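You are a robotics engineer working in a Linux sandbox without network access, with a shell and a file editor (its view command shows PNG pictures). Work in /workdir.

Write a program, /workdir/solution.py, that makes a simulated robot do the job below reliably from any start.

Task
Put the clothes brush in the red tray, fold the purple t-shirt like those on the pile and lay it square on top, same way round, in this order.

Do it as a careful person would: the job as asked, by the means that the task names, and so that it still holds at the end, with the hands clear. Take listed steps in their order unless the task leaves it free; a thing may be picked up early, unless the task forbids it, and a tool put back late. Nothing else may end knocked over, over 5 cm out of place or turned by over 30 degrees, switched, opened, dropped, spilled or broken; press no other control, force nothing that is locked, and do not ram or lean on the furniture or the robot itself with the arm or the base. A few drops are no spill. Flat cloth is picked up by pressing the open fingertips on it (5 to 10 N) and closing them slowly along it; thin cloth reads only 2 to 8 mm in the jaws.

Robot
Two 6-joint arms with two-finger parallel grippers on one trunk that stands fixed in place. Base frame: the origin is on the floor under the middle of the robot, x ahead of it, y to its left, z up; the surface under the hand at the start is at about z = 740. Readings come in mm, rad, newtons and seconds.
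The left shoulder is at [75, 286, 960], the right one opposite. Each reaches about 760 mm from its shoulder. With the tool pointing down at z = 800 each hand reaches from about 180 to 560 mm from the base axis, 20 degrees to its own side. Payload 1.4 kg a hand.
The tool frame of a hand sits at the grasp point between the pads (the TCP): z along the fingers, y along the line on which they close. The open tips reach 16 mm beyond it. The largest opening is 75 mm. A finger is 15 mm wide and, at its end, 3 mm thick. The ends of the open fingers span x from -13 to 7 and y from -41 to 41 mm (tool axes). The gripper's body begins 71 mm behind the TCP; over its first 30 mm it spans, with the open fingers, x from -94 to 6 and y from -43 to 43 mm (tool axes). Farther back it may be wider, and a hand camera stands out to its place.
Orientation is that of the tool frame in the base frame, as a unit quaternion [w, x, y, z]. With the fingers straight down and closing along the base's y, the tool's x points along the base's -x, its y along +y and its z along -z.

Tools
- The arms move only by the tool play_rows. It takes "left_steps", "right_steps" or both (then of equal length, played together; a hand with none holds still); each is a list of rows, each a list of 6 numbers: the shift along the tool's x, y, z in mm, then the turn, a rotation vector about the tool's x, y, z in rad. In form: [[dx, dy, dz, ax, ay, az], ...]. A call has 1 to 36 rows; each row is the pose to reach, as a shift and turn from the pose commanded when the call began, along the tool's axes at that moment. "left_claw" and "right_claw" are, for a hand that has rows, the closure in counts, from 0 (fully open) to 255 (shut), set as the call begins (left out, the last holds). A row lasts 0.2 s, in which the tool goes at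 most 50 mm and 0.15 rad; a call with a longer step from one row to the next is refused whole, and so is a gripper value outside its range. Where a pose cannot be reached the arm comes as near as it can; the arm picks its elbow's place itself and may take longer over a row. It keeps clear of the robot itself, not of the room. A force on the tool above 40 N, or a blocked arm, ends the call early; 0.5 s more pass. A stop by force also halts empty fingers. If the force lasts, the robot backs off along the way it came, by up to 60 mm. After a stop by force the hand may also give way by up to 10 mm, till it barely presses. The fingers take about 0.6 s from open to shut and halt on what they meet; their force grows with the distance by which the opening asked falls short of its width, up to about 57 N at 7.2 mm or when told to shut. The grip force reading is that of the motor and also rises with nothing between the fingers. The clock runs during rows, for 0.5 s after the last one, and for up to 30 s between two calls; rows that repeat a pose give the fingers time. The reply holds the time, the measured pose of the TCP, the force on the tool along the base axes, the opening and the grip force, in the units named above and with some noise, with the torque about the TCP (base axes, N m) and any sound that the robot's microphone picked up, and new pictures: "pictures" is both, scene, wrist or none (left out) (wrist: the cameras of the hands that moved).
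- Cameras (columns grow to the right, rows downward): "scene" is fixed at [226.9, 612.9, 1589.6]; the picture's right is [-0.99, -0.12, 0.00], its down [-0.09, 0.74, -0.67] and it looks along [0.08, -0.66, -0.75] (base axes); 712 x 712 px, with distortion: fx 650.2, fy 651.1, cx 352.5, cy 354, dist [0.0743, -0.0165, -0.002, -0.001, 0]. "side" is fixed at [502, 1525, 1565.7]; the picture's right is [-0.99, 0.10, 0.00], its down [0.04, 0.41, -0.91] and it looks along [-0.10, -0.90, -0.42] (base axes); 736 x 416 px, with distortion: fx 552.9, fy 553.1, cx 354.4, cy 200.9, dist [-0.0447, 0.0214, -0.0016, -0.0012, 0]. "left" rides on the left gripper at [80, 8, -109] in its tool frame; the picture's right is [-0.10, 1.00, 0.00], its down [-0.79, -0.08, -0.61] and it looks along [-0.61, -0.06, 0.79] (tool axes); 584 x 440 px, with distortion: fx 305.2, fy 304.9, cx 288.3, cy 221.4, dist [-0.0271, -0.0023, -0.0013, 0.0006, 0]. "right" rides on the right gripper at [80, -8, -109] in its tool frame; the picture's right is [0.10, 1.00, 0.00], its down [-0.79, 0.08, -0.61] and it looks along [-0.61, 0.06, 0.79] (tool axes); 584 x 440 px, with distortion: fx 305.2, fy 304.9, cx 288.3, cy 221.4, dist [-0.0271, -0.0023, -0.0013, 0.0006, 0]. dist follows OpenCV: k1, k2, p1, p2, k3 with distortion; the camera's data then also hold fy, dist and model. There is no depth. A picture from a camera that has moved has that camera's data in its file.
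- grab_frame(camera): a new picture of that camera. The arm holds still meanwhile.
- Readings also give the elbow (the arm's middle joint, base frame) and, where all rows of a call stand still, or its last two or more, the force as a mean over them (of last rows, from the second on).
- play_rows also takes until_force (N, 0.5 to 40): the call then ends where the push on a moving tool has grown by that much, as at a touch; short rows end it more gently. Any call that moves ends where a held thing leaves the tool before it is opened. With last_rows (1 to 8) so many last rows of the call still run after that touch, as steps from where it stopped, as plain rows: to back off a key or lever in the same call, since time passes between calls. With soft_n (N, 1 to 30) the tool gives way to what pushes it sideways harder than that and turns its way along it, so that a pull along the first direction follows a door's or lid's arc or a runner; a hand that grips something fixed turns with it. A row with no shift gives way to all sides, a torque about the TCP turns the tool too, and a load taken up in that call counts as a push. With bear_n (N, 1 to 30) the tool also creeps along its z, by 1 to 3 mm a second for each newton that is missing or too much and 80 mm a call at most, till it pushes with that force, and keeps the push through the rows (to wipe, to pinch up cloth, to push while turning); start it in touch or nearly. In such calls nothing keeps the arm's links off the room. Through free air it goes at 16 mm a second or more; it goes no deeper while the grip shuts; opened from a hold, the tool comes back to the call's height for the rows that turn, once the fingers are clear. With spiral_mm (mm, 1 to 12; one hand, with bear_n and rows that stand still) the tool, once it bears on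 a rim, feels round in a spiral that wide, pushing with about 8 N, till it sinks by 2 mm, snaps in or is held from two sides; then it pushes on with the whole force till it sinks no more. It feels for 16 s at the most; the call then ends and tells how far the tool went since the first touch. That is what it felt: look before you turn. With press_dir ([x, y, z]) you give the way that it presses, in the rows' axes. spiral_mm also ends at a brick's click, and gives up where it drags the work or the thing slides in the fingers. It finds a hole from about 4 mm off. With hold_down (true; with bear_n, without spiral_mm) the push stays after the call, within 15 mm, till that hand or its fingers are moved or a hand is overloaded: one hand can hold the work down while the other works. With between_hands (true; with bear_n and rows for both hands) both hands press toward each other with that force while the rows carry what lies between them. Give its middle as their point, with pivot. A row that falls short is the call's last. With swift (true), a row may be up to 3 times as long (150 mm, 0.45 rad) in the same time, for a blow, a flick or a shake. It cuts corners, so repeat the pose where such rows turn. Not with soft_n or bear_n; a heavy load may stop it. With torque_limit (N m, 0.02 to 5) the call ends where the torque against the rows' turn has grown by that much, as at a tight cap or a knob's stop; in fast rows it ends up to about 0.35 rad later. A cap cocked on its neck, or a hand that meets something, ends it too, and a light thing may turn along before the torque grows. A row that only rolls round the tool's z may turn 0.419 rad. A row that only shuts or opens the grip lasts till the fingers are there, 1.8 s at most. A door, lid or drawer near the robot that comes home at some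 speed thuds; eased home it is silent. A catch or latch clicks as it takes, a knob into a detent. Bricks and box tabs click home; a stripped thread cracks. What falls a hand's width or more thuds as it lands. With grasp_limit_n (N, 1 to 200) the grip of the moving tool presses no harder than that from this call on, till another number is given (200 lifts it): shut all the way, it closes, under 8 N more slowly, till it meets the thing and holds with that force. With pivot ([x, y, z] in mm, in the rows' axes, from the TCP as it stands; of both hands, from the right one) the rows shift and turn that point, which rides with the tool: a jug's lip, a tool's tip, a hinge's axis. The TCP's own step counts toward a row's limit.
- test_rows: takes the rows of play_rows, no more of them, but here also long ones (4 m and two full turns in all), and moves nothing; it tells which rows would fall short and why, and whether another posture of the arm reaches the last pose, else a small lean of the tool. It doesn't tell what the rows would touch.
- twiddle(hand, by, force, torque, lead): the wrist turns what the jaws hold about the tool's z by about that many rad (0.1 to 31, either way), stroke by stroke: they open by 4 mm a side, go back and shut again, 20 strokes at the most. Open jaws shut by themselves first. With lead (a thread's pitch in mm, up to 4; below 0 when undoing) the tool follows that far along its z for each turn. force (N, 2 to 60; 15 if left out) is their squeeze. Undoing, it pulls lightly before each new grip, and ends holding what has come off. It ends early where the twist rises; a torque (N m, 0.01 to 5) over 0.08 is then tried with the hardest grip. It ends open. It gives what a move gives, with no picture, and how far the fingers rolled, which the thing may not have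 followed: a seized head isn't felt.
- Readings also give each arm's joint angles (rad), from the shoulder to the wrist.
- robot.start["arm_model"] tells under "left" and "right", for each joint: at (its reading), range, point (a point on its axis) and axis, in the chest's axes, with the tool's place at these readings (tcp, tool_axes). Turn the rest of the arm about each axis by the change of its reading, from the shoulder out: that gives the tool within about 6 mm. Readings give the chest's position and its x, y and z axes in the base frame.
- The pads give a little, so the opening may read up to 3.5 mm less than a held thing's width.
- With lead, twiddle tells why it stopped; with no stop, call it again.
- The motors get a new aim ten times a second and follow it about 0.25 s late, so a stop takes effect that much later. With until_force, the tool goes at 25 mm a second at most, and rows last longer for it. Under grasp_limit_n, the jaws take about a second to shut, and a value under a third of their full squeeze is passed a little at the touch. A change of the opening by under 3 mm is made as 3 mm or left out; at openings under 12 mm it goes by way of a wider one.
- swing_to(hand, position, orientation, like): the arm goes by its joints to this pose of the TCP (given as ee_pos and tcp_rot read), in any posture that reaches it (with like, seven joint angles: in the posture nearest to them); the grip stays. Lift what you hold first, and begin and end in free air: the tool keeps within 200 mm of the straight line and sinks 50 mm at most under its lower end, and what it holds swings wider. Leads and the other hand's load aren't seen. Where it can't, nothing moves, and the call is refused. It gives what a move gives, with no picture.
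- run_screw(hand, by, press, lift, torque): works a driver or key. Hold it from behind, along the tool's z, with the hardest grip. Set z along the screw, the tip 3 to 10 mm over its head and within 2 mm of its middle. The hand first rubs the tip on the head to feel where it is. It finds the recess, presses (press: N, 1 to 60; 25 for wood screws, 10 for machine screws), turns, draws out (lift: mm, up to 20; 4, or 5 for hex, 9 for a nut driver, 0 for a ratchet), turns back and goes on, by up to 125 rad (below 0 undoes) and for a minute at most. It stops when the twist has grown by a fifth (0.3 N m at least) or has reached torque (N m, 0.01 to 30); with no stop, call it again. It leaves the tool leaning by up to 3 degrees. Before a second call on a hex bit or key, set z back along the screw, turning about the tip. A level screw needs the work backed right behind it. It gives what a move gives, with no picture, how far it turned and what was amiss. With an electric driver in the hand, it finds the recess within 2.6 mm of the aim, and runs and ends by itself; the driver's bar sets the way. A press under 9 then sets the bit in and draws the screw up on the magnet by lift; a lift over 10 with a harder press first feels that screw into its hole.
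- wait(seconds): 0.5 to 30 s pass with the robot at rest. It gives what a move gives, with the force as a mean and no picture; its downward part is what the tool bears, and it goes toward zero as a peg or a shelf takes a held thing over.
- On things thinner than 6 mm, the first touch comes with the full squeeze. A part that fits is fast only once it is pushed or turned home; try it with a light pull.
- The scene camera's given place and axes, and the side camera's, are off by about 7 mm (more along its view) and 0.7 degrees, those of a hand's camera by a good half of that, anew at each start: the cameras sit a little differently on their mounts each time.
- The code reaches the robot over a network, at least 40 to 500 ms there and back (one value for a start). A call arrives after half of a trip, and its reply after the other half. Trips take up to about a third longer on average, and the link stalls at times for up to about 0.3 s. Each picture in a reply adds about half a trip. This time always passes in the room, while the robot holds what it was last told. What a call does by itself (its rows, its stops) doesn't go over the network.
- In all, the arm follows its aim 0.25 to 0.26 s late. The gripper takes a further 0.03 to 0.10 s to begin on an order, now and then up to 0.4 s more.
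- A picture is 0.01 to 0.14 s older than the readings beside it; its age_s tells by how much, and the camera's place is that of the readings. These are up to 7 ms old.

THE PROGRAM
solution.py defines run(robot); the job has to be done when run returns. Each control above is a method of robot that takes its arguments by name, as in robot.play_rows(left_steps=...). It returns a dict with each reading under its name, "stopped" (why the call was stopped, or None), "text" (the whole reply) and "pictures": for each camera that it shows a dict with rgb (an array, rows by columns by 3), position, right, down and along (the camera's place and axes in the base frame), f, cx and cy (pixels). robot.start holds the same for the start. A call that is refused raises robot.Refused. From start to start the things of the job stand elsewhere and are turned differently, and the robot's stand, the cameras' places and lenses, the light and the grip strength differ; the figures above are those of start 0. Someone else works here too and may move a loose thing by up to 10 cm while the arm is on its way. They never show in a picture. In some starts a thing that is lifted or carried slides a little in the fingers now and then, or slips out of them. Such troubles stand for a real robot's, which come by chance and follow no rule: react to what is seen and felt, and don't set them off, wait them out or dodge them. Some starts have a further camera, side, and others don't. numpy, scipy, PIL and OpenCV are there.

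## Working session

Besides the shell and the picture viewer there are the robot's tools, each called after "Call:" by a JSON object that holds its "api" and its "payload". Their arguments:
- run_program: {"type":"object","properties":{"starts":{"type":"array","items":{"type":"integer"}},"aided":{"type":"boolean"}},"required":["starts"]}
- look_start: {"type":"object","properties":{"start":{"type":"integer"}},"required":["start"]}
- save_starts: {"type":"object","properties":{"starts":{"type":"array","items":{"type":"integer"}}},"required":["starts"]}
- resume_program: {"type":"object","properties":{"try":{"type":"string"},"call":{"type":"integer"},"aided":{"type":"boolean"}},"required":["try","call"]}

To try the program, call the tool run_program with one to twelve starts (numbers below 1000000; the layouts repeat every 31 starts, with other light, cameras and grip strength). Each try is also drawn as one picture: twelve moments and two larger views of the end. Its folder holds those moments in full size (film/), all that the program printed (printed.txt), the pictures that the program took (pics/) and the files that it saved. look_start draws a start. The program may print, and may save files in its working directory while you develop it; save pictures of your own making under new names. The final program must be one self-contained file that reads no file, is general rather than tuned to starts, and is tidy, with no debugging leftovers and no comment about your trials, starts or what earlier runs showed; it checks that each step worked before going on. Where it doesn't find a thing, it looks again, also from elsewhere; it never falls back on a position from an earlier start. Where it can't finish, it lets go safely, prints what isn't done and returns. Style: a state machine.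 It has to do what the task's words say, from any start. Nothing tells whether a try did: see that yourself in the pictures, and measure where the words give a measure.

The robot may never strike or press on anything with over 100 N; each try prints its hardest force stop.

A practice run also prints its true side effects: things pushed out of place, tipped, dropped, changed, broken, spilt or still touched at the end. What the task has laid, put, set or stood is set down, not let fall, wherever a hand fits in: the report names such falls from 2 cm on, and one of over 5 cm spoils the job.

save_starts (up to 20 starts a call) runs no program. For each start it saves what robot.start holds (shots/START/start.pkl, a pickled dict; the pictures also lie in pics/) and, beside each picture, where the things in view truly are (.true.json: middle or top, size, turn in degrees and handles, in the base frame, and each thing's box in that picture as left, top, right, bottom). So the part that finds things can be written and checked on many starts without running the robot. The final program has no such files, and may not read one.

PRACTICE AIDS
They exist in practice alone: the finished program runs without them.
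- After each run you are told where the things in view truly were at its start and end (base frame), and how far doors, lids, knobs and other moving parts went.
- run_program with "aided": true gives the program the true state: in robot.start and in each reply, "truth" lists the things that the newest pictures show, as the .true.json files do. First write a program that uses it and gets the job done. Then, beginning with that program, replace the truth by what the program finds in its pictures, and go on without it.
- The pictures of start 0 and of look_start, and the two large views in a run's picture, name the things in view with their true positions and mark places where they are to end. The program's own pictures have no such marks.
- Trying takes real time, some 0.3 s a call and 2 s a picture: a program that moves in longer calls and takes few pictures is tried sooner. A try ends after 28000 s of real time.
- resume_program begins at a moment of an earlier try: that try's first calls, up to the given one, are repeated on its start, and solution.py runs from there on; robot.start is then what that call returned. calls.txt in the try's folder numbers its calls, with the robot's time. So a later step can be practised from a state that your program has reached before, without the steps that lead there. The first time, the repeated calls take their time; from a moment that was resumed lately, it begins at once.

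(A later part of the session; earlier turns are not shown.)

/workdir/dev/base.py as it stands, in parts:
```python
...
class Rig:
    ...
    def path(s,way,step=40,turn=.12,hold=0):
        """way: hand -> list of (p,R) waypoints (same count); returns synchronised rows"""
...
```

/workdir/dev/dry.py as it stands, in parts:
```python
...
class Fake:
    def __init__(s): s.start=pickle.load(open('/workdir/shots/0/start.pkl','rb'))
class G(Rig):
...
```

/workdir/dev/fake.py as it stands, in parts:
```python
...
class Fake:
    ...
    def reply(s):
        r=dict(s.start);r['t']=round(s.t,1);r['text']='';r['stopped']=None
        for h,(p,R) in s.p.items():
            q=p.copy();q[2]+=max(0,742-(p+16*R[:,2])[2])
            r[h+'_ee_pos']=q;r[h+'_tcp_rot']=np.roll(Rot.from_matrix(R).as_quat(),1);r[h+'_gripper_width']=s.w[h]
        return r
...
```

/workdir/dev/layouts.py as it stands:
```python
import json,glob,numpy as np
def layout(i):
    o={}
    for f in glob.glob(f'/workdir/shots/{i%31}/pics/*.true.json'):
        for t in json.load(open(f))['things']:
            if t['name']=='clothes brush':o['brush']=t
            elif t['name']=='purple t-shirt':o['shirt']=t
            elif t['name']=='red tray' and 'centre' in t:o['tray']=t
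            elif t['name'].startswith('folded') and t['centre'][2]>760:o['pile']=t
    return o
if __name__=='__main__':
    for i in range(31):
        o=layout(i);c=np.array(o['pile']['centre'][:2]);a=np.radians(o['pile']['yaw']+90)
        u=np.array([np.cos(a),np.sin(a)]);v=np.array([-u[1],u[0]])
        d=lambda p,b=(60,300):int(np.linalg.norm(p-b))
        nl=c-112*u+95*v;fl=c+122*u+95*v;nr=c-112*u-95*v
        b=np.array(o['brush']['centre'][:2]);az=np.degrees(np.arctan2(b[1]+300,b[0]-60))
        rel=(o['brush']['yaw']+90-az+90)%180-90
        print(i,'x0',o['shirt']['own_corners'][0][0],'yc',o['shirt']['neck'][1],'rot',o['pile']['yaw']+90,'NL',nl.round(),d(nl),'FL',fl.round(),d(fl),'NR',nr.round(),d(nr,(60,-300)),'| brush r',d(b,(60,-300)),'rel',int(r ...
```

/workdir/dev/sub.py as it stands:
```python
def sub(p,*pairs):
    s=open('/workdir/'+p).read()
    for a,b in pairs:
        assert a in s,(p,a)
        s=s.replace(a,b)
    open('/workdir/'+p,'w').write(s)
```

```bash
cd /workdir; cat dev/build.sh dev/hook.py dev/exp022.py dev/exp023.py dev/fake.py
```

```text
#!/bin/bash
# build.sh [experiment]: solution.py from src, with the development hooks if an experiment is named
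cd /workdir; cat src/[0-9]_*.py > solution.py
[ -n "$1" ] && cat dev/hook.py dev/$1.py >> solution.py
python3 -m py_compile solution.py && wc -l solution.py
# development hooks: logging and truth
import sys,os,time,pickle,json,traceback
sys.path.insert(0,'/workdir/dev')
from layouts import layout
np.set_printoptions(precision=1,suppress=True,linewidth=200)
_f=open('log.txt','w',buffering=1)
def log(*a): print(*a,file=_f)
def startno(): return int(os.getcwd().split('start')[-1].split('_')[0])
def truths(i):
    o=layout(i);s=o['shirt']['neck']
    return dict(shirt=np.array([s[0]-484,s[1],0]),**{k:np.array([*o[k]['centre'][:2],o[k]['yaw']+90]) for k in ('pile','tray','brush')})
_play=Arms.play;_n=[0]
def _logged(self,way,claw=None,**k):
    t=time.time();fr=sys._getframe(1);who=[]
    while fr and len(who)<6:
        if fr.f_code.co_name not in('<genexpr>','run','_logged'):who.append(fr.f_code.co_name)
        fr=fr.f_back
    try: return _play(self,way,claw,**k)
    finally:
        r=self.reply;_n[0]+=1
        log(f'[{_n[0]}] {"<".join(who[:4])} rows={len(next(iter(way.values())))} t={r["t"]} real={time.time()-t:.0f} stop={r["stopped"]}')
        for h in way:
            p,R=self.pose(h)
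            log('   ',h,'tip',tip_of((p,R)),'off',-self.miss(h),'lag',self.lag[h],'rot',np.degrees(Rotation.from_matrix(R@self.aim[h][1].T).as_rotvec()),'F',r[h+'_contact_force'],'w',self.opening(h),r[h+'_grasp_force'])
        for l in r['text'].split('\n'):
            if not l.startswith(('t:','left_','right_','chest')) and l.strip() and 'joints allow' not in l and 'stops so far' not in l: log('    >',l)
Arms.play=_logged
THINGS={'brush':(BRUSH,WOOD),'tray':(TRAY,RED),'shirt':(SHIRT,PURPLE),'pile':(PILE,PURPLE)}
NAMES=dict(brush=BRUSH,tray=TRAY,pile=PILE,shirt=SHIRT,strip=STRIP,stack=STACK,onceL=ONE_SIDE_FOLDED[1],onceR=ONE_SIDE_FOLDED[-1])
_find=View.find
def _lfind(self,shape,hue,need,hint=None):
    self.share=0;s=_find(self,shape,hue,need,hint);log('find',[k for k,v in NAMES.items() if v is shape],s,round(self.share,2));return s
View.find=_lfind
_match=View.match
def _lmatch(self,*a):
    r=_match(self,*a);self.share=max(getattr(self,'share',0),r[1]);return r
View.match=_lmatch
def truefit(pic,T,names=('shirt','tray','brush')):
    v=View(pic,np.zeros(6));px={}
    for k in names:
        sh,hue=THINGS[k];h=sh[:,2].mean();sp=_find(v,sh,hue,.3)
        if sp is None or apart(sp,T[k])>45:continue
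        o=np.concatenate(v.outlines(hue,h));o=o[gaps_to(v.silhouette(sh,sp,h),o)<7]
        px[k]=v.pixels(np.c_[o,np.full(len(o),h)])
    sc=np.r_[7,7,7,[np.radians(.5)]*3]
    def f(c):
        w=View(pic,c*sc)
        return np.concatenate([c*4]+[gaps_to(w.silhouette(THINGS[k][0],T[k],THINGS[k][0][:,2].mean()),w.onto(p,THINGS[k][0][:,2].mean())) for k,p in px.items()])
    return least_squares(f,np.zeros(6),loss='soft_l1',f_scale=3).x*sc

def _wrap(cls,name,after=None):
    f=getattr(cls,name)
    def g(self,*a,**k):
        if cls is Job and not a:log('STATE',name,self.arms.reply['t'],'cpu %.1f'%time.process_time())
        try:r=f(self,*a,**k)
        except Trouble as e:
            if cls is Job and not a:log('TROUBLE',name,e)
            raise
        if after:after(self,a,r)
        return r
    g.__name__=name;setattr(cls,name,g)
def _truth(self,a=None,r=None):
    for t in getattr(self,'last_truth',[]):
        if 'shirt' in t['name'] and 'neck' in t:log('   truth shirt',{k:t[k] for k in ('own_corners','corners','neck','top_z')})
        elif 'centre' in t:log('   truth',t['name'],t['centre'],t['yaw']+90,t.get('tilt'))
def _glance(self):
    r=self.robot.grab_frame(camera='scene');self.last_truth=r.get('truth',[]);return View(r['pictures']['scene'],self.correction)
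Job.glance=_glance
for _s in [k for k,v in vars(Job).items() if callable(v) and v.__code__.co_argcount==1 and k not in('__init__','glance','other_views','run','look','check_unmoved','set_down','open_hands','rise') and not k.startswith('check_cloth')]:_wrap(Job,_s)
_look=Job.look
def _llook(self,*n):
    try:_look(self,*n)
    finally:_truth(self)
Job.look=_llook
_cal=Job.calibrate
def calibrate(s):
    r=_cal(s);log('calib',s.correction[:3],np.degrees(s.correction[3:]),s.arms.offset);return r
Job.calibrate=calibrate
_wrap(Job,'centred_on_brush',lambda s,a,r:log('centred',a[0],r[0]-a[1][0]))
_wrap(View,'overhang',lambda s,a,r:log('overhang',r))
_wrap(Job,'touch',lambda s,a,r:log('touch',a,r[0],r[1][2]))
_wrap(Job,'has_moved',lambda s,a,r:log('has_moved',a[1:],r))
_wrap(View,'measure_strip',lambda s,a,r:log('measure',r))
def closeups(job,spot):
    job.arms.travel({'right':[(np.r_[at(spot,-52),982],facing(spot[2],-5))]},hold=1,claw=OPEN)
    job.last_truth=job.robot.grab_frame(camera='right').get('truth',[]);_truth(job)
    if 'side' in job.robot.start['pictures']:job.robot.grab_frame(camera='side')
    job.arms.park()
def run(robot):
    n=startno();V=STARTS.index(n) if n in STARTS else 0
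    v=VARIANTS[V%len(VARIANTS)]
    globals().update(v);log('variant',v,truths(n));j=Job(robot)
    fo=j.fold_onto_pile;cc=j.check_cloth_held;busy=[]
    def fold_onto_pile():
        busy.append(1);r=fo();busy.clear();j.arms.park();closeups(j,j.spot['pile']);return r
    def check():
        if busy:j.glance();_truth(j)
        cc()
    j.fold_onto_pile=fold_onto_pile;j.check_cloth_held=check
    j.run();print('t',j.arms.reply['t'])
VARIANTS=[{}]
STARTS=[]
def run(robot):
    n=startno();T=truths(n);j=Job(robot);arms=j.arms;s=T['shirt'];out=[]
    arms.park()
    for h in HANDS:
        d=SIDE[h]
        P=[(np.r_[at(s,110,0),990],facing(0,0)),
           (np.r_[at(s,130,d*60),1010],facing(-d*25,5)),
           (np.r_[at(s,110,-d*10),990],facing(d*17,-5)),
           tips_at(at(s,40,-d*60),880,facing(d*17,-10)),
           (np.r_[at(s,230,d*120),960],facing(-d*90,5)),
           tips_at(at(s,250,d*70),880,facing(-d*90,LAY_LEAN[h])),
           tips_at(at(s,250,d*70),800,facing(-d*90,LAY_LEAN[h])),
           (np.r_[at(s,120,d*90),930],facing(-d*20,35)),
           (np.r_[at(s,110,0),990],facing(0,0))]
        for k,p in enumerate(P):
            for _ in range(12):
                if leeway(h,p)>4:break
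                p=moved(p,np.r_[0,d*12,-4])
            arms.travel({h:[p]},hold=1,claw=SHUT if k%2 else OPEN)
            r=robot.grab_frame(camera=h)
            out.append(dict(h=h,k=k,pic=r['pictures'][h],q=r[h+'_joint angles'],pose=arms.pose(h)))
        arms.park()
    pickle.dump((out,robot.start['arm_model'],{h:robot.start['pictures'][h] for h in HANDS}),open('probe.pkl','wb'))
"""fake.py [layouts]: run solution.py against a kinematic stand-in; reports low leeway, guard hits and crashes"""
import sys,os,pickle,traceback,numpy as np
from scipy.spatial.transform import Rotation as Rot
sys.path.insert(0,'/workdir/dev')
from layouts import layout
class Refused(Exception):pass
class Fake:
    Refused=Refused
    def __init__(s,i,M):
        s.M=M;s.start=pickle.load(open(f'/workdir/shots/{i%31}/start.pkl','rb'));s.t=0;s.notes=[]
        s.p={h:(np.array(s.start[h+'_ee_pos']),Rot.from_quat(np.roll(s.start[h+'_tcp_rot'],-1)).as_matrix()) for h in('left','right')}
        s.w={h:75 for h in s.p};o=layout(i);n=o['shirt']['neck'];s.held=None;s.pin=0
        s.T=dict(shirt=np.array([n[0]-484,n[1],0.]),**{k:np.array([*o[k]['centre'][:2],o[k]['yaw']+90.]) for k in ('pile','tray','brush')})
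    def reply(s):
        r=dict(s.start);r['t']=round(s.t,1);r['text']='';r['stopped']=None
        for h,(p,R) in s.p.items():
            q=p.copy();q[2]+=max(0,742-(p+16*R[:,2])[2])
            r[h+'_ee_pos']=q;r[h+'_tcp_rot']=np.roll(Rot.from_matrix(R).as_quat(),1);r[h+'_gripper_width']=s.w[h]
        return r
    def grab_frame(s,camera): s.t+=.5;return {**s.reply(),'pictures':{camera:s.start['pictures'].get(camera,s.start['pictures']['scene'])}}
    def test_rows(s,**k): return {'text':'every row is in reach'}
    def wait(s,seconds): s.t+=seconds;return s.reply()
    def swing_to(s,hand,position,orientation,like=None):
        s.p[hand]=(np.array(position),Rot.from_quat(np.roll(orientation,-1)).as_matrix());s.t+=1;return s.reply()
    def play_rows(s,**k):
        import json;json.dumps(k)
        fr=sys._getframe(1);who=[]
        while fr:
            if fr.f_code.co_name not in('<genexpr>','g','_llook','run','_logged','play','move','travel','shift','<module>'):who.append(f'{fr.f_code.co_name}')
            fr=fr.f_back
        for h in s.p:
            if h+'_steps' not in k:continue
            rows=k[h+'_steps'];assert 1<=len(rows)<=36;p0,R0=s.p[h];prev=s.p[h];low=(99,);guard=(99,)
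            for r in rows:
                q=(p0+R0@r[:3],R0@Rot.from_rotvec(r[3:]).as_matrix())
                assert np.linalg.norm(q[0]-prev[0])<=50 and Rot.from_matrix(prev[1].T@q[1]).magnitude()<=.15,'step'
                prev=q;low=min(low,(round(s.M['leeway'](h,q),1),*q[0].round()))
                c=q[0]+q[1]@[80,0,-109];guard=min(guard,(round(np.linalg.norm(np.maximum(0,[c[0]-160,c[2]-840,abs(c[1])-420]))),*c.round()))
            if low[0]<2.5:s.notes.append(f'{who[0]} {h} leeway {[float(v) for v in low]}')
            if guard[0]<24:s.notes.append(f'{who[0]} {h} guard {[float(v) for v in guard]}')
            s.p[h]=prev;c=k.get(h+'_claw')
            if s.held and s.held[0]==h:
                d=prev[0]+prev[1]@s.held[1];y=prev[1][:,1];s.T['brush']=np.array([d[0],d[1],np.degrees(np.arctan2(y[1],y[0]))+90])
            if c is not None:
                assert 0<=c<=255;s.w[h]=75-c*75/255
                if s.held and s.held[0]==h and c<255:s.held=None
                if c==255 and len(rows)==1 and prev[0][2]<780:
                    s.w[h]=6
                    if np.hypot(*(prev[0][:2]-s.T['brush'][:2]))<50:s.w[h]=43;s.held=(h,prev[1].T@(np.r_[s.T['brush'][:2],prev[0][2]]-prev[0]))
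            if 'turn_brush' in who and prev[0][2]<790 and abs(prev[0][2]-p0[2])<1:
                b=s.T['brush'];o=s.M['azimuth']('right',b);a=s.M['nearest_axis'](b[2],o+15);b[2]=a-38*np.sign(a-o);b[:2]+=(prev[0]-p0)[:2]*.4
            if 'draw_shirt' in who:s.T['shirt'][0]=188
            if 'push_pile' not in who and not all(s.M['hand_clear']((q[0]+[0,0,max(0,745-(q[0]+16*q[1][:,2])[2])],q[1]),s.T['pile']) for q in [(p0+R0@r[:3],R0@Rot.from_rotvec(r[3:]).as_matrix()) for r in rows]):s.notes.append(f'{who[0]} {h} not clear {(prev[0]+prev[1]@[80,0,-109]).round()} pile {s.T["pile"].round()}')
            for r in rows:
                q=(p0+R0@r[:3],R0@Rot.from_rotvec(r[3:]).as_matrix());c=q[0]+q[1]@[80,0,-109];c[2]+=max(0,745-(q[0]+16*q[1][:,2])[2])
                if c[2]<768+28 and np.all(abs(s.M['local'](s.T['tray'],c))<(95+20,55+20)):s.notes.append(f'{who[0]} {h} camera at tray')
        s.t+=.2*len(rows)+.8;return s.reply()
for i in map(int,sys.argv[1:] or range(31)):
    d=f'/tmp/fake/x_start{i}';os.makedirs(d,exist_ok=True);os.chdir(d)
    M={'__name__':'sol'};exec(compile(open('/workdir/solution.py').read(),'solution.py','exec'),M);r=Fake(i,M)
    init=M['Job'].__init__
    def init2(self,robot,init=init):init(self,robot);r.job=self
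    M['Job'].__init__=init2
    def find(self,shape,hue,need,hint=None,M=M,r=r):
        self.share=1
        for k in ('brush','tray','shirt'):
            if shape is M[k.upper()]:return r.T[k].copy()
        if shape is M['PILE'] and hint is None:return r.T['pile'].copy()
        if shape is M['PILE'] or shape is M['STACK']:r.T['pile']=hint.copy()
        return hint.copy()
    V=M['View'];V.find=find;M['truefit']=lambda*a:np.zeros(6)
    V.find_fingertips=lambda self,pose:self.pixels(M['tip_of'](pose));V.shows_shift=lambda*a:False;V.overhang=lambda*a:0
    V.measure_strip=lambda self,strip:(strip,210.)
    if 'fake_setup' in M:M['fake_setup'](r)
    print(i,end=' ')
    try:M['run'](r)
    except Exception:traceback.print_exc()
    for n in dict.fromkeys(r.notes):print('     ',n)
```

```bash
cd /workdir; sed -i "s/        for h in s.p:\n            if h+'_steps'/X/" dev/fake.py; python3 - <<'E'
import sys;sys.path.insert(0,'dev')
from sub import sub
sub('dev/fake.py',("            fr=fr.f_back\n","            fr=fr.f_back\n        who.append('run')\n"))
E
dev/build.sh exp023; python3 dev/fake.py 0 5 13 24 25 26 2>&1 | head -40; cat dev/t_hand.py
```

```text
1255 solution.py
0       run left leeway [1.0, 342.0, -16.0, 931.0]
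5       run right leeway [-11.9, 358.0, 39.0, 925.0]
13       run left leeway [1.0, 342.0, -16.0, 931.0]
24       run right leeway [-10.9, 434.0, -35.0, 920.0]
25       run left leeway [1.0, 342.0, -16.0, 931.0]
26       run left leeway [1.0, 342.0, -16.0, 931.0]
"""true pose of the left hand's camera from the flat shirt, against its reading"""
import re,glob,ast,numpy as np,sys,os,pickle
sys.path.insert(0,'/workdir/dev')
from ortho import loadpic
from layouts import layout
exec(''.join(open(f).read() for f in sorted(glob.glob('/workdir/src/[0-9]_*.py'))))
np.set_printoptions(precision=1,suppress=True,linewidth=200)
def fit(pic,spot):
    v=View(pic,np.zeros(6));o=np.concatenate(v.outlines(PURPLE,CLOTH));o=o[v.in_frame(o,CLOTH)]
    poly=v.silhouette(SHIRT,spot,CLOTH);o=o[gaps_to(poly,o)<60][::2]
    px=v.pixels(np.c_[o,np.full(len(o),CLOTH)]);sc=np.r_[6,6,6,[np.radians(3)]*3];c=np.zeros(6)
    for s in (20,8,3):
        r=least_squares(lambda c:np.r_[c*3,gaps_to(poly,View(pic,c*sc).onto(px,CLOTH))],c,loss='cauchy',f_scale=s);c=r.x
    return c*sc,np.sum(r.fun[6:]<4)
if __name__=='__main__':
  A=[]
  for f in sys.argv[1:]:
    n=int(re.search(r'(?:shots/|start)(\d+)',f)[1]);s=layout(n)['shirt']['neck']
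    c,k=fit(loadpic(f),np.array([s[0]-484,s[1],0.]));print(n,n%31,c[:3],np.degrees(c[3:]),k)
    if k>60:A.append(np.r_[c[:3],np.degrees(c[3:])])
  print(np.mean(A,0),np.std(A,0))
```

Call:
{"api": "run_program", "payload": {"starts": [3007,3008,3009,3010,3011,3013], "aided": true}}

```text
start 3007: the program crashed; ended at 9 s after 3 calls; force stops 0; side effects: none; picture: runs/023_start3007/film.png
truly, at the start (base frame, mm): clothes brush middle [711.0, -438.0, 757.0], turned -27.0 degrees; red tray top [315.0, 295.0, 744.0], turned -90.0 degrees; purple t-shirt middle [444.0, -40.0, 742.0], its own corners (two of the hem, then the upper outer ends) [[184.0, 142.0, 742.0], [184.0, -222.0, 743.0], [571.0, -315.0, 743.0], [571.0, 234.0, 743.0]], the middle of its top edge [668.0, -40.0, 742.0], 100% lying open; folded purple t-shirt middle [428.0, -477.0, 771.0], turned -96.0 degrees; folded purple t-shirt middle [425.0, -478.0, 750.0], turned -99.0 degrees; red tray middle [315.0, 295.0, 754.0], turned -90.0 degrees
truly, at the end (base frame, mm): clothes brush middle [711.0, -438.0, 757.0], turned -27.0 degrees; red tray top [315.0, 295.0, 744.0], turned -90.0 degrees; purple t-shirt middle [444.0, -40.0, 742.0], its own corners (two of the hem, then the upper outer ends) [[184.0, 142.0, 742.0], [184.0, -222.0, 743.0], [571.0, -315.0, 743.0], [571.0, 234.0, 743.0]], the middle of its top edge [668.0, -40.0, 742.0], 100% lying open; red tray middle [315.0, 295.0, 754.0], turned -90.0 degrees; folded purple t-shirt middle [428.0, -477.0, 771.0], turned -96.0 degrees; folded purple t-shirt middle [425.0, -478.0, 750.0], turned -99.0 degrees
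Traceback (most recent call last):
  File "solution.py", line 1253, in run
    out.append(dict(h=h,k=k,pic=r['pictures'][h],q=r[h+'_joint angles'],pose=arms.pose(h)))
                                                   ~^^^^^^^^^^^^^^^^^^^
KeyError: 'left_joint angles'

start 3008: the program crashed; ended at 7 s after 3 calls; force stops 0; side effects: none; picture: runs/023_start3008/film.png
truly, at the start (base frame, mm): clothes brush middle [625.0, -345.0, 757.0], turned 123.0 degrees; red tray top [315.0, 445.0, 744.0], turned -90.0 degrees; purple t-shirt middle [444.0, 110.0, 742.0], its own corners (two of the hem, then the upper outer ends) [[184.0, 292.0, 742.0], [184.0, -72.0, 743.0], [571.0, -165.0, 743.0], [571.0, 384.0, 743.0]], the middle of its top edge [668.0, 110.0, 742.0], 100% lying open; folded purple t-shirt middle [356.0, -301.0, 771.0], turned -107.0 degrees; folded purple t-shirt middle [355.0, -299.0, 750.0], turned -109.0 degrees; red tray middle [315.0, 445.0, 754.0], turned -90.0 degrees
truly, at the end (base frame, mm): clothes brush middle [625.0, -345.0, 757.0], turned 123.0 degrees; red tray top [315.0, 445.0, 744.0], turned -90.0 degrees; purple t-shirt middle [444.0, 110.0, 742.0], its own corners (two of the hem, then the upper outer ends) [[184.0, 292.0, 742.0], [184.0, -72.0, 743.0], [571.0, -165.0, 743.0], [571.0, 384.0, 743.0]], the middle of its top edge [668.0, 110.0, 742.0], 100% lying open; folded purple t-shirt middle [356.0, -301.0, 771.0], turned -107.0 degrees; folded purple t-shirt middle [355.0, -299.0, 750.0], turned -109.0 degrees; red tray middle [315.0, 445.0, 754.0], turned -90.0 degrees
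Traceback (most recent call last):
  File "solution.py", line 1253, in run
    out.append(dict(h=h,k=k,pic=r['pictures'][h],q=r[h+'_joint angles'],pose=arms.pose(h)))
                                                   ~^^^^^^^^^^^^^^^^^^^
KeyError: 'left_joint angles'

start 3009: the program crashed; ended at 10 s after 3 calls; force stops 0; side effects: none; picture: runs/023_start3009/film.png
truly, at the start (base frame, mm): clothes brush middle [612.0, -432.0, 757.0], turned -29.0 degrees; red tray top [315.0, 295.0, 744.0], turned -90.0 degrees; purple t-shirt middle [444.0, -40.0, 742.0], its own corners (two of the hem, then the upper outer ends) [[184.0, 142.0, 742.0], [184.0, -222.0, 743.0], [571.0, -315.0, 743.0], [571.0, 234.0, 743.0]], the middle of its top edge [668.0, -40.0, 742.0], 100% lying open; folded purple t-shirt middle [348.0, -462.0, 771.0], turned -90.0 degrees; folded purple t-shirt middle [345.0, -459.0, 750.0], turned -92.0 degrees; red tray middle [315.0, 295.0, 754.0], turned -90.0 degrees
truly, at the end (base frame, mm): clothes brush middle [612.0, -432.0, 757.0], turned -29.0 degrees; red tray top [315.0, 295.0, 744.0], turned -90.0 degrees; purple t-shirt middle [444.0, -40.0, 742.0], its own corners (two of the hem, then the upper outer ends) [[184.0, 142.0, 742.0], [184.0, -222.0, 743.0], [571.0, -315.0, 743.0], [571.0, 234.0, 743.0]], the middle of its top edge [668.0, -40.0, 742.0], 100% lying open; red tray middle [315.0, 295.0, 754.0], turned -90.0 degrees
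Traceback (most recent call last):
  File "solution.py", line 1253, in run
    out.append(dict(h=h,k=k,pic=r['pictures'][h],q=r[h+'_joint angles'],pose=arms.pose(h)))
                                                   ~^^^^^^^^^^^^^^^^^^^
KeyError: 'left_joint angles'

start 3010: the program crashed; ended at 9 s after 3 calls; force stops 0; side effects: none; picture: runs/023_start3010/film.png
truly, at the start (base frame, mm): clothes brush middle [574.0, -418.0, 757.0], turned 133.0 degrees; red tray top [315.0, 295.0, 744.0], turned -90.0 degrees; purple t-shirt middle [444.0, -40.0, 742.0], its own corners (two of the hem, then the upper outer ends) [[184.0, 142.0, 742.0], [184.0, -222.0, 743.0], [571.0, -315.0, 743.0], [571.0, 234.0, 743.0]], the middle of its top edge [668.0, -40.0, 742.0], 100% lying open; folded purple t-shirt middle [342.0, -473.0, 771.0], turned -92.0 degrees; folded purple t-shirt middle [339.0, -471.0, 750.0], turned -94.0 degrees; red tray middle [315.0, 295.0, 754.0], turned -90.0 degrees
truly, at the end (base frame, mm): clothes brush middle [574.0, -418.0, 757.0], turned 133.0 degrees; red tray top [315.0, 295.0, 744.0], turned -90.0 degrees; purple t-shirt middle [444.0, -40.0, 742.0], its own corners (two of the hem, then the upper outer ends) [[184.0, 142.0, 742.0], [184.0, -222.0, 743.0], [571.0, -315.0, 743.0], [571.0, 234.0, 743.0]], the middle of its top edge [668.0, -40.0, 742.0], 100% lying open; folded purple t-shirt middle [342.0, -473.0, 771.0], turned -92.0 degrees; folded purple t-shirt middle [339.0, -471.0, 750.0], turned -94.0 degrees; red tray middle [315.0, 295.0, 754.0], turned -90.0 degrees
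Traceback (most recent call last):
  File "solution.py", line 1253, in run
    out.append(dict(h=h,k=k,pic=r['pictures'][h],q=r[h+'_joint angles'],pose=arms.pose(h)))
                                                   ~^^^^^^^^^^^^^^^^^^^
KeyError: 'left_joint angles'

start 3011: the program crashed; ended at 9 s after 3 calls; force stops 0; side effects: none; picture: runs/023_start3011/film.png
truly, at the start (base frame, mm): clothes brush middle [733.0, -397.0, 757.0], turned 52.0 degrees; red tray top [315.0, 295.0, 744.0], turned -90.0 degrees; purple t-shirt middle [444.0, -40.0, 742.0], its own corners (two of the hem, then the upper outer ends) [[184.0, 142.0, 742.0], [184.0, -222.0, 743.0], [571.0, -315.0, 743.0], [571.0, 234.0, 743.0]], the middle of its top edge [668.0, -40.0, 742.0], 100% lying open; folded purple t-shirt middle [336.0, -460.0, 771.0], turned -90.0 degrees; folded purple t-shirt middle [333.0, -457.0, 750.0], turned -93.0 degrees; red tray middle [315.0, 295.0, 754.0], turned -90.0 degrees
truly, at the end (base frame, mm): clothes brush middle [733.0, -397.0, 757.0], turned 52.0 degrees; red tray top [315.0, 295.0, 744.0], turned -90.0 degrees; purple t-shirt middle [444.0, -40.0, 742.0], its own corners (two of the hem, then the upper outer ends) [[184.0, 142.0, 742.0], [184.0, -222.0, 743.0], [571.0, -315.0, 743.0], [571.0, 234.0, 743.0]], the middle of its top edge [668.0, -40.0, 742.0], 100% lying open; folded purple t-shirt middle [336.0, -460.0, 771.0], turned -90.0 degrees; folded purple t-shirt middle [333.0, -457.0, 750.0], turned -93.0 degrees; red tray middle [315.0, 295.0, 754.0], turned -90.0 degrees
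Traceback (most recent call last):
  File "solution.py", line 1253, in run
    out.append(dict(h=h,k=k,pic=r['pictures'][h],q=r[h+'_joint angles'],pose=arms.pose(h)))
                                                   ~^^^^^^^^^^^^^^^^^^^
KeyError: 'left_joint angles'

start 3013: the program crashed; ended at 8 s after 3 calls; force stops 0; side effects: none; picture: runs/023_start3013/film.png
truly, at the start (base frame, mm): clothes brush middle [733.0, -392.0, 757.0], turned -43.0 degrees; red tray top [315.0, 295.0, 744.0], turned -90.0 degrees; purple t-shirt middle [444.0, -40.0, 742.0], its own corners (two of the hem, then the upper outer ends) [[184.0, 142.0, 742.0], [184.0, -222.0, 743.0], [571.0, -315.0, 743.0], [571.0, 234.0, 743.0]], the middle of its top edge [668.0, -40.0, 742.0], 100% lying open; folded purple t-shirt middle [350.0, -420.0, 771.0], turned -99.0 degrees; folded purple t-shirt middle [348.0, -424.0, 750.0], turned -102.0 degrees; red tray middle [315.0, 295.0, 754.0], turned -90.0 degrees
truly, at the end (base frame, mm): clothes brush middle [733.0, -392.0, 757.0], turned -43.0 degrees; red tray top [315.0, 295.0, 744.0], turned -90.0 degrees; purple t-shirt middle [444.0, -40.0, 742.0], its own corners (two of the hem, then the upper outer ends) [[184.0, 142.0, 742.0], [184.0, -222.0, 743.0], [571.0, -315.0, 743.0], [571.0, 234.0, 743.0]], the middle of its top edge [668.0, -40.0, 742.0], 100% lying open; folded purple t-shirt middle [350.0, -420.0, 771.0], turned -99.0 degrees; folded purple t-shirt middle [348.0, -424.0, 750.0], turned -102.0 degrees; red tray middle [315.0, 295.0, 754.0], turned -90.0 degrees
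Traceback (most recent call last):
  File "solution.py", line 1253, in run
    out.append(dict(h=h,k=k,pic=r['pictures'][h],q=r[h+'_joint angles'],pose=arms.pose(h)))
                                                   ~^^^^^^^^^^^^^^^^^^^
KeyError: 'left_joint angles'
```

```bash
cd /workdir; python3 - <<'E'
import pickle
s=pickle.load(open('shots/0/start.pkl','rb'));print([k for k in s]);print(s['text'][:900]);print(s['arm_model'])
import sys;sys.path.insert(0,'dev')
from sub import sub
sub('dev/exp023.py',("q=r[h+'_joint angles']","q={a:b for a,b in arms.reply.items() if a!='pictures' and a!='truth'}"))
E
dev/build.sh exp023
```

```text
['stopped', 'text', 't', 'left_ee_pos', 'left_tcp_rot', 'left_contact_force', 'left_moment', 'left_gripper_width', 'left_grasp_force', 'left_joint angles', 'left_elbow', 'right_ee_pos', 'right_tcp_rot', 'right_contact_force', 'right_moment', 'right_gripper_width', 'right_grasp_force', 'right_joint angles', 'right_elbow', 'chest position', 'chest axes', 'pictures', 'arm_model']
t: 0.0
left_ee_pos: [264.7, 68.7, 990.3]
left_tcp_rot: [0.002, 0.003, 1.0, 0.002]
left_contact_force: [-0.2, -0.6, -0.7]
left_moment: [-0.02, 0.02, 0.0]
left_gripper_width: 74.9
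left_grasp_force: 0.0
left_joint angles: [0.752, 0.26, 0.0, 1.489, 1.393, 1.576, 0.747]
left_elbow: [124.1, 240.0, 1215.0]
right_ee_pos: [243.0, -489.2, 982.3]
right_tcp_rot: [-0.001, 0.002, 1.0, -0.008]
right_contact_force: [0.1, -0.5, 0.1]
right_moment: [0.01, 0.03, -0.01]
right_gripper_width: 74.9
right_grasp_force: 0.2
right_joint angles: [-0.688, 0.082, 0.0, 1.731, 1.321, 1.583, -0.682]
right_elbow: [92.1, -326.1, 1223.2]
chest position: [-0.1, 0.0, 959.9]
chest axes: [[1.0, -0.0004, 0.0], [0.0004, 1.0, 0.0], [0.0, 0.0, 1.0]]
{'left': {'at': [0.75206, 0.26058, 0.0, 1.48807, 1.3926, 1.57638, 0.74752], 'range': [[-2.58309, 3.01942], [-1.53589, 2.05949], [0.0, 0.0], [0.03491, 3.05433], [-1.53589, 1.53589], [0.03491, 3.10669], [-2.05949, 2.05949]], 'point': [[60.0, 300.0, -40.9], [74.6, 286.3, 0.0], [74.6, 286.3, 0.0], [124.3, 239.8, 255.1], [308.1, 67.8, 270.8], [337.0, 40.9, 196.8], [308.3, 68.0, 161.5]], 'axis': [[0.0, 0.0, -1.0], [0.6832, 0.7302, 0.0], [0.0, 0.0, 0.0], [0.6832, 0.7302, 0.0], [0.6832, 0.7302, 0.0], [0.7302, -0.6832, 0.0003], [-0.004, -0.0038, 1.0]], 'slides': [False, False, False, False, False, False, False], 'tcp': [264.8, 68.7, 30.3], 'tool_axes': [[-1.0, 0.0046, -0.004], [0.0046, 1.0, 0.0038], [0.004, 0.0038, -1.0]]}, 'right': {'at': [-0.68696, 0.08168, 0.0, 1.73084, 1.32069, 1.58371, -0.68312], 'range': [[-2.58309, 3.01942], [-1.53589, 2.05949], [0.0, 0.0], [0.03491, 3.05433], [-1.53589, 1.53589], [0.03491, 3.10669], [-2.05949, 2.05949]], 'point': [[60.0, -300.0, -40.9], [75.5, -312.7, 0.0], [75.5, -312.7, 0.0], [92.1, -326.3, 263.1], [287.2, -486.3, 262.7], [318.2, -511.7, 189.1], [287.6, -487.2, 153.4]], 'axis': [[0.0, 0.0, 1.0], [0.6342, 0.7732, 0.0], [0.0, 0.0, 0.0], [0.6342, 0.7732, 0.0], [0.6342, 0.7732, 0.0], [-0.7732, 0.6342, -0.0084], [-0.0017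, -0.0153, -0.9999]], 'slides': [False, False, False, False, False, False, False], 'tcp': [243.3, -489.1, 22.5], 'tool_axes': [[-1.0, 0.0039, 0.0016], [0.0039, 0.9999, -0.0153], [-0.0017, -0.0153, -0.9999]]}}
1255 solution.py
```

Call:
{"api": "run_program", "payload": {"starts": [3007,3008,3009,3010,3011], "aided": true}}

```text
start 3007: the program ran to its end; ended at 56 s after 39 calls; force stops 0; side effects: none; picture: runs/024_start3007/film.png
truly, at the start (base frame, mm): clothes brush middle [711.0, -438.0, 757.0], turned -27.0 degrees; red tray top [315.0, 295.0, 744.0], turned -90.0 degrees; purple t-shirt middle [444.0, -40.0, 742.0], its own corners (two of the hem, then the upper outer ends) [[184.0, 142.0, 742.0], [184.0, -222.0, 743.0], [571.0, -315.0, 743.0], [571.0, 234.0, 743.0]], the middle of its top edge [668.0, -40.0, 742.0], 100% lying open; folded purple t-shirt middle [428.0, -477.0, 771.0], turned -96.0 degrees; folded purple t-shirt middle [425.0, -478.0, 750.0], turned -99.0 degrees; red tray middle [315.0, 295.0, 754.0], turned -90.0 degrees
truly, at the end (base frame, mm): clothes brush middle [711.0, -438.0, 757.0], turned -27.0 degrees; red tray top [315.0, 295.0, 744.0], turned -90.0 degrees; purple t-shirt middle [444.0, -40.0, 742.0], its own corners (two of the hem, then the upper outer ends) [[184.0, 142.0, 742.0], [184.0, -222.0, 743.0], [571.0, -315.0, 743.0], [571.0, 234.0, 743.0]], the middle of its top edge [668.0, -40.0, 742.0], 100% lying open; folded purple t-shirt middle [428.0, -477.0, 771.0], turned -96.0 degrees; red tray middle [315.0, 295.0, 754.0], turned -90.0 degrees; folded purple t-shirt middle [425.0, -478.0, 750.0], turned -99.0 degrees

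start 3008: the program ran to its end; ended at 62 s after 40 calls; force stops 0; side effects: none; picture: runs/024_start3008/film.png
truly, at the start (base frame, mm): clothes brush middle [625.0, -345.0, 757.0], turned 123.0 degrees; red tray top [315.0, 445.0, 744.0], turned -90.0 degrees; purple t-shirt middle [444.0, 110.0, 742.0], its own corners (two of the hem, then the upper outer ends) [[184.0, 292.0, 742.0], [184.0, -72.0, 743.0], [571.0, -165.0, 743.0], [571.0, 384.0, 743.0]], the middle of its top edge [668.0, 110.0, 742.0], 100% lying open; folded purple t-shirt middle [356.0, -301.0, 771.0], turned -107.0 degrees; folded purple t-shirt middle [355.0, -299.0, 750.0], turned -109.0 degrees; red tray middle [315.0, 445.0, 754.0], turned -90.0 degrees
truly, at the end (base frame, mm): clothes brush middle [625.0, -345.0, 757.0], turned 123.0 degrees; red tray top [315.0, 445.0, 744.0], turned -90.0 degrees; purple t-shirt middle [444.0, 110.0, 742.0], its own corners (two of the hem, then the upper outer ends) [[184.0, 292.0, 742.0], [184.0, -72.0, 743.0], [571.0, -165.0, 743.0], [571.0, 384.0, 743.0]], the middle of its top edge [668.0, 110.0, 742.0], 100% lying open; red tray middle [315.0, 445.0, 754.0], turned -90.0 degrees; folded purple t-shirt middle [356.0, -301.0, 771.0], turned -107.0 degrees; folded purple t-shirt middle [355.0, -299.0, 750.0], turned -109.0 degrees

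start 3009: the program ran to its end; ended at 75 s after 39 calls; force stops 0; side effects: none; picture: runs/024_start3009/film.png
truly, at the start (base frame, mm): clothes brush middle [612.0, -432.0, 757.0], turned -29.0 degrees; red tray top [315.0, 295.0, 744.0], turned -90.0 degrees; purple t-shirt middle [444.0, -40.0, 742.0], its own corners (two of the hem, then the upper outer ends) [[184.0, 142.0, 742.0], [184.0, -222.0, 743.0], [571.0, -315.0, 743.0], [571.0, 234.0, 743.0]], the middle of its top edge [668.0, -40.0, 742.0], 100% lying open; folded purple t-shirt middle [348.0, -462.0, 771.0], turned -90.0 degrees; folded purple t-shirt middle [345.0, -459.0, 750.0], turned -92.0 degrees; red tray middle [315.0, 295.0, 754.0], turned -90.0 degrees
truly, at the end (base frame, mm): clothes brush middle [612.0, -432.0, 757.0], turned -29.0 degrees; red tray top [315.0, 295.0, 744.0], turned -90.0 degrees; purple t-shirt middle [444.0, -40.0, 742.0], its own corners (two of the hem, then the upper outer ends) [[184.0, 142.0, 742.0], [184.0, -222.0, 743.0], [571.0, -315.0, 743.0], [571.0, 234.0, 743.0]], the middle of its top edge [668.0, -40.0, 742.0], 100% lying open; red tray middle [315.0, 295.0, 754.0], turned -90.0 degrees

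start 3010: the program ran to its end; ended at 65 s after 39 calls; force stops 0; side effects: none; picture: runs/024_start3010/film.png
truly, at the start (base frame, mm): clothes brush middle [574.0, -418.0, 757.0], turned 133.0 degrees; red tray top [315.0, 295.0, 744.0], turned -90.0 degrees; purple t-shirt middle [444.0, -40.0, 742.0], its own corners (two of the hem, then the upper outer ends) [[184.0, 142.0, 742.0], [184.0, -222.0, 743.0], [571.0, -315.0, 743.0], [571.0, 234.0, 743.0]], the middle of its top edge [668.0, -40.0, 742.0], 100% lying open; folded purple t-shirt middle [342.0, -473.0, 771.0], turned -92.0 degrees; folded purple t-shirt middle [339.0, -471.0, 750.0], turned -94.0 degrees; red tray middle [315.0, 295.0, 754.0], turned -90.0 degrees
truly, at the end (base frame, mm): clothes brush middle [574.0, -418.0, 757.0], turned 133.0 degrees; red tray top [315.0, 295.0, 744.0], turned -90.0 degrees; purple t-shirt middle [444.0, -40.0, 742.0], its own corners (two of the hem, then the upper outer ends) [[184.0, 142.0, 742.0], [184.0, -222.0, 743.0], [571.0, -315.0, 743.0], [571.0, 234.0, 743.0]], the middle of its top edge [668.0, -40.0, 742.0], 100% lying open; folded purple t-shirt middle [342.0, -473.0, 771.0], turned -92.0 degrees; folded purple t-shirt middle [339.0, -471.0, 750.0], turned -94.0 degrees; red tray middle [315.0, 295.0, 754.0], turned -90.0 degrees

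start 3011: the program ran to its end; ended at 55 s after 39 calls; force stops 0; side effects: none; picture: runs/024_start3011/film.png
truly, at the start (base frame, mm): clothes brush middle [733.0, -397.0, 757.0], turned 52.0 degrees; red tray top [315.0, 295.0, 744.0], turned -90.0 degrees; purple t-shirt middle [444.0, -40.0, 742.0], its own corners (two of the hem, then the upper outer ends) [[184.0, 142.0, 742.0], [184.0, -222.0, 743.0], [571.0, -315.0, 743.0], [571.0, 234.0, 743.0]], the middle of its top edge [668.0, -40.0, 742.0], 100% lying open; folded purple t-shirt middle [336.0, -460.0, 771.0], turned -90.0 degrees; folded purple t-shirt middle [333.0, -457.0, 750.0], turned -93.0 degrees; red tray middle [315.0, 295.0, 754.0], turned -90.0 degrees
truly, at the end (base frame, mm): clothes brush middle [733.0, -397.0, 757.0], turned 52.0 degrees; red tray top [315.0, 295.0, 744.0], turned -90.0 degrees; purple t-shirt middle [444.0, -40.0, 742.0], its own corners (two of the hem, then the upper outer ends) [[184.0, 142.0, 742.0], [184.0, -222.0, 743.0], [571.0, -315.0, 743.0], [571.0, 234.0, 743.0]], the middle of its top edge [668.0, -40.0, 742.0], 100% lying open; folded purple t-shirt middle [336.0, -460.0, 771.0], turned -90.0 degrees; folded purple t-shirt middle [333.0, -457.0, 750.0], turned -93.0 degrees; red tray middle [315.0, 295.0, 754.0], turned -90.0 degrees
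```

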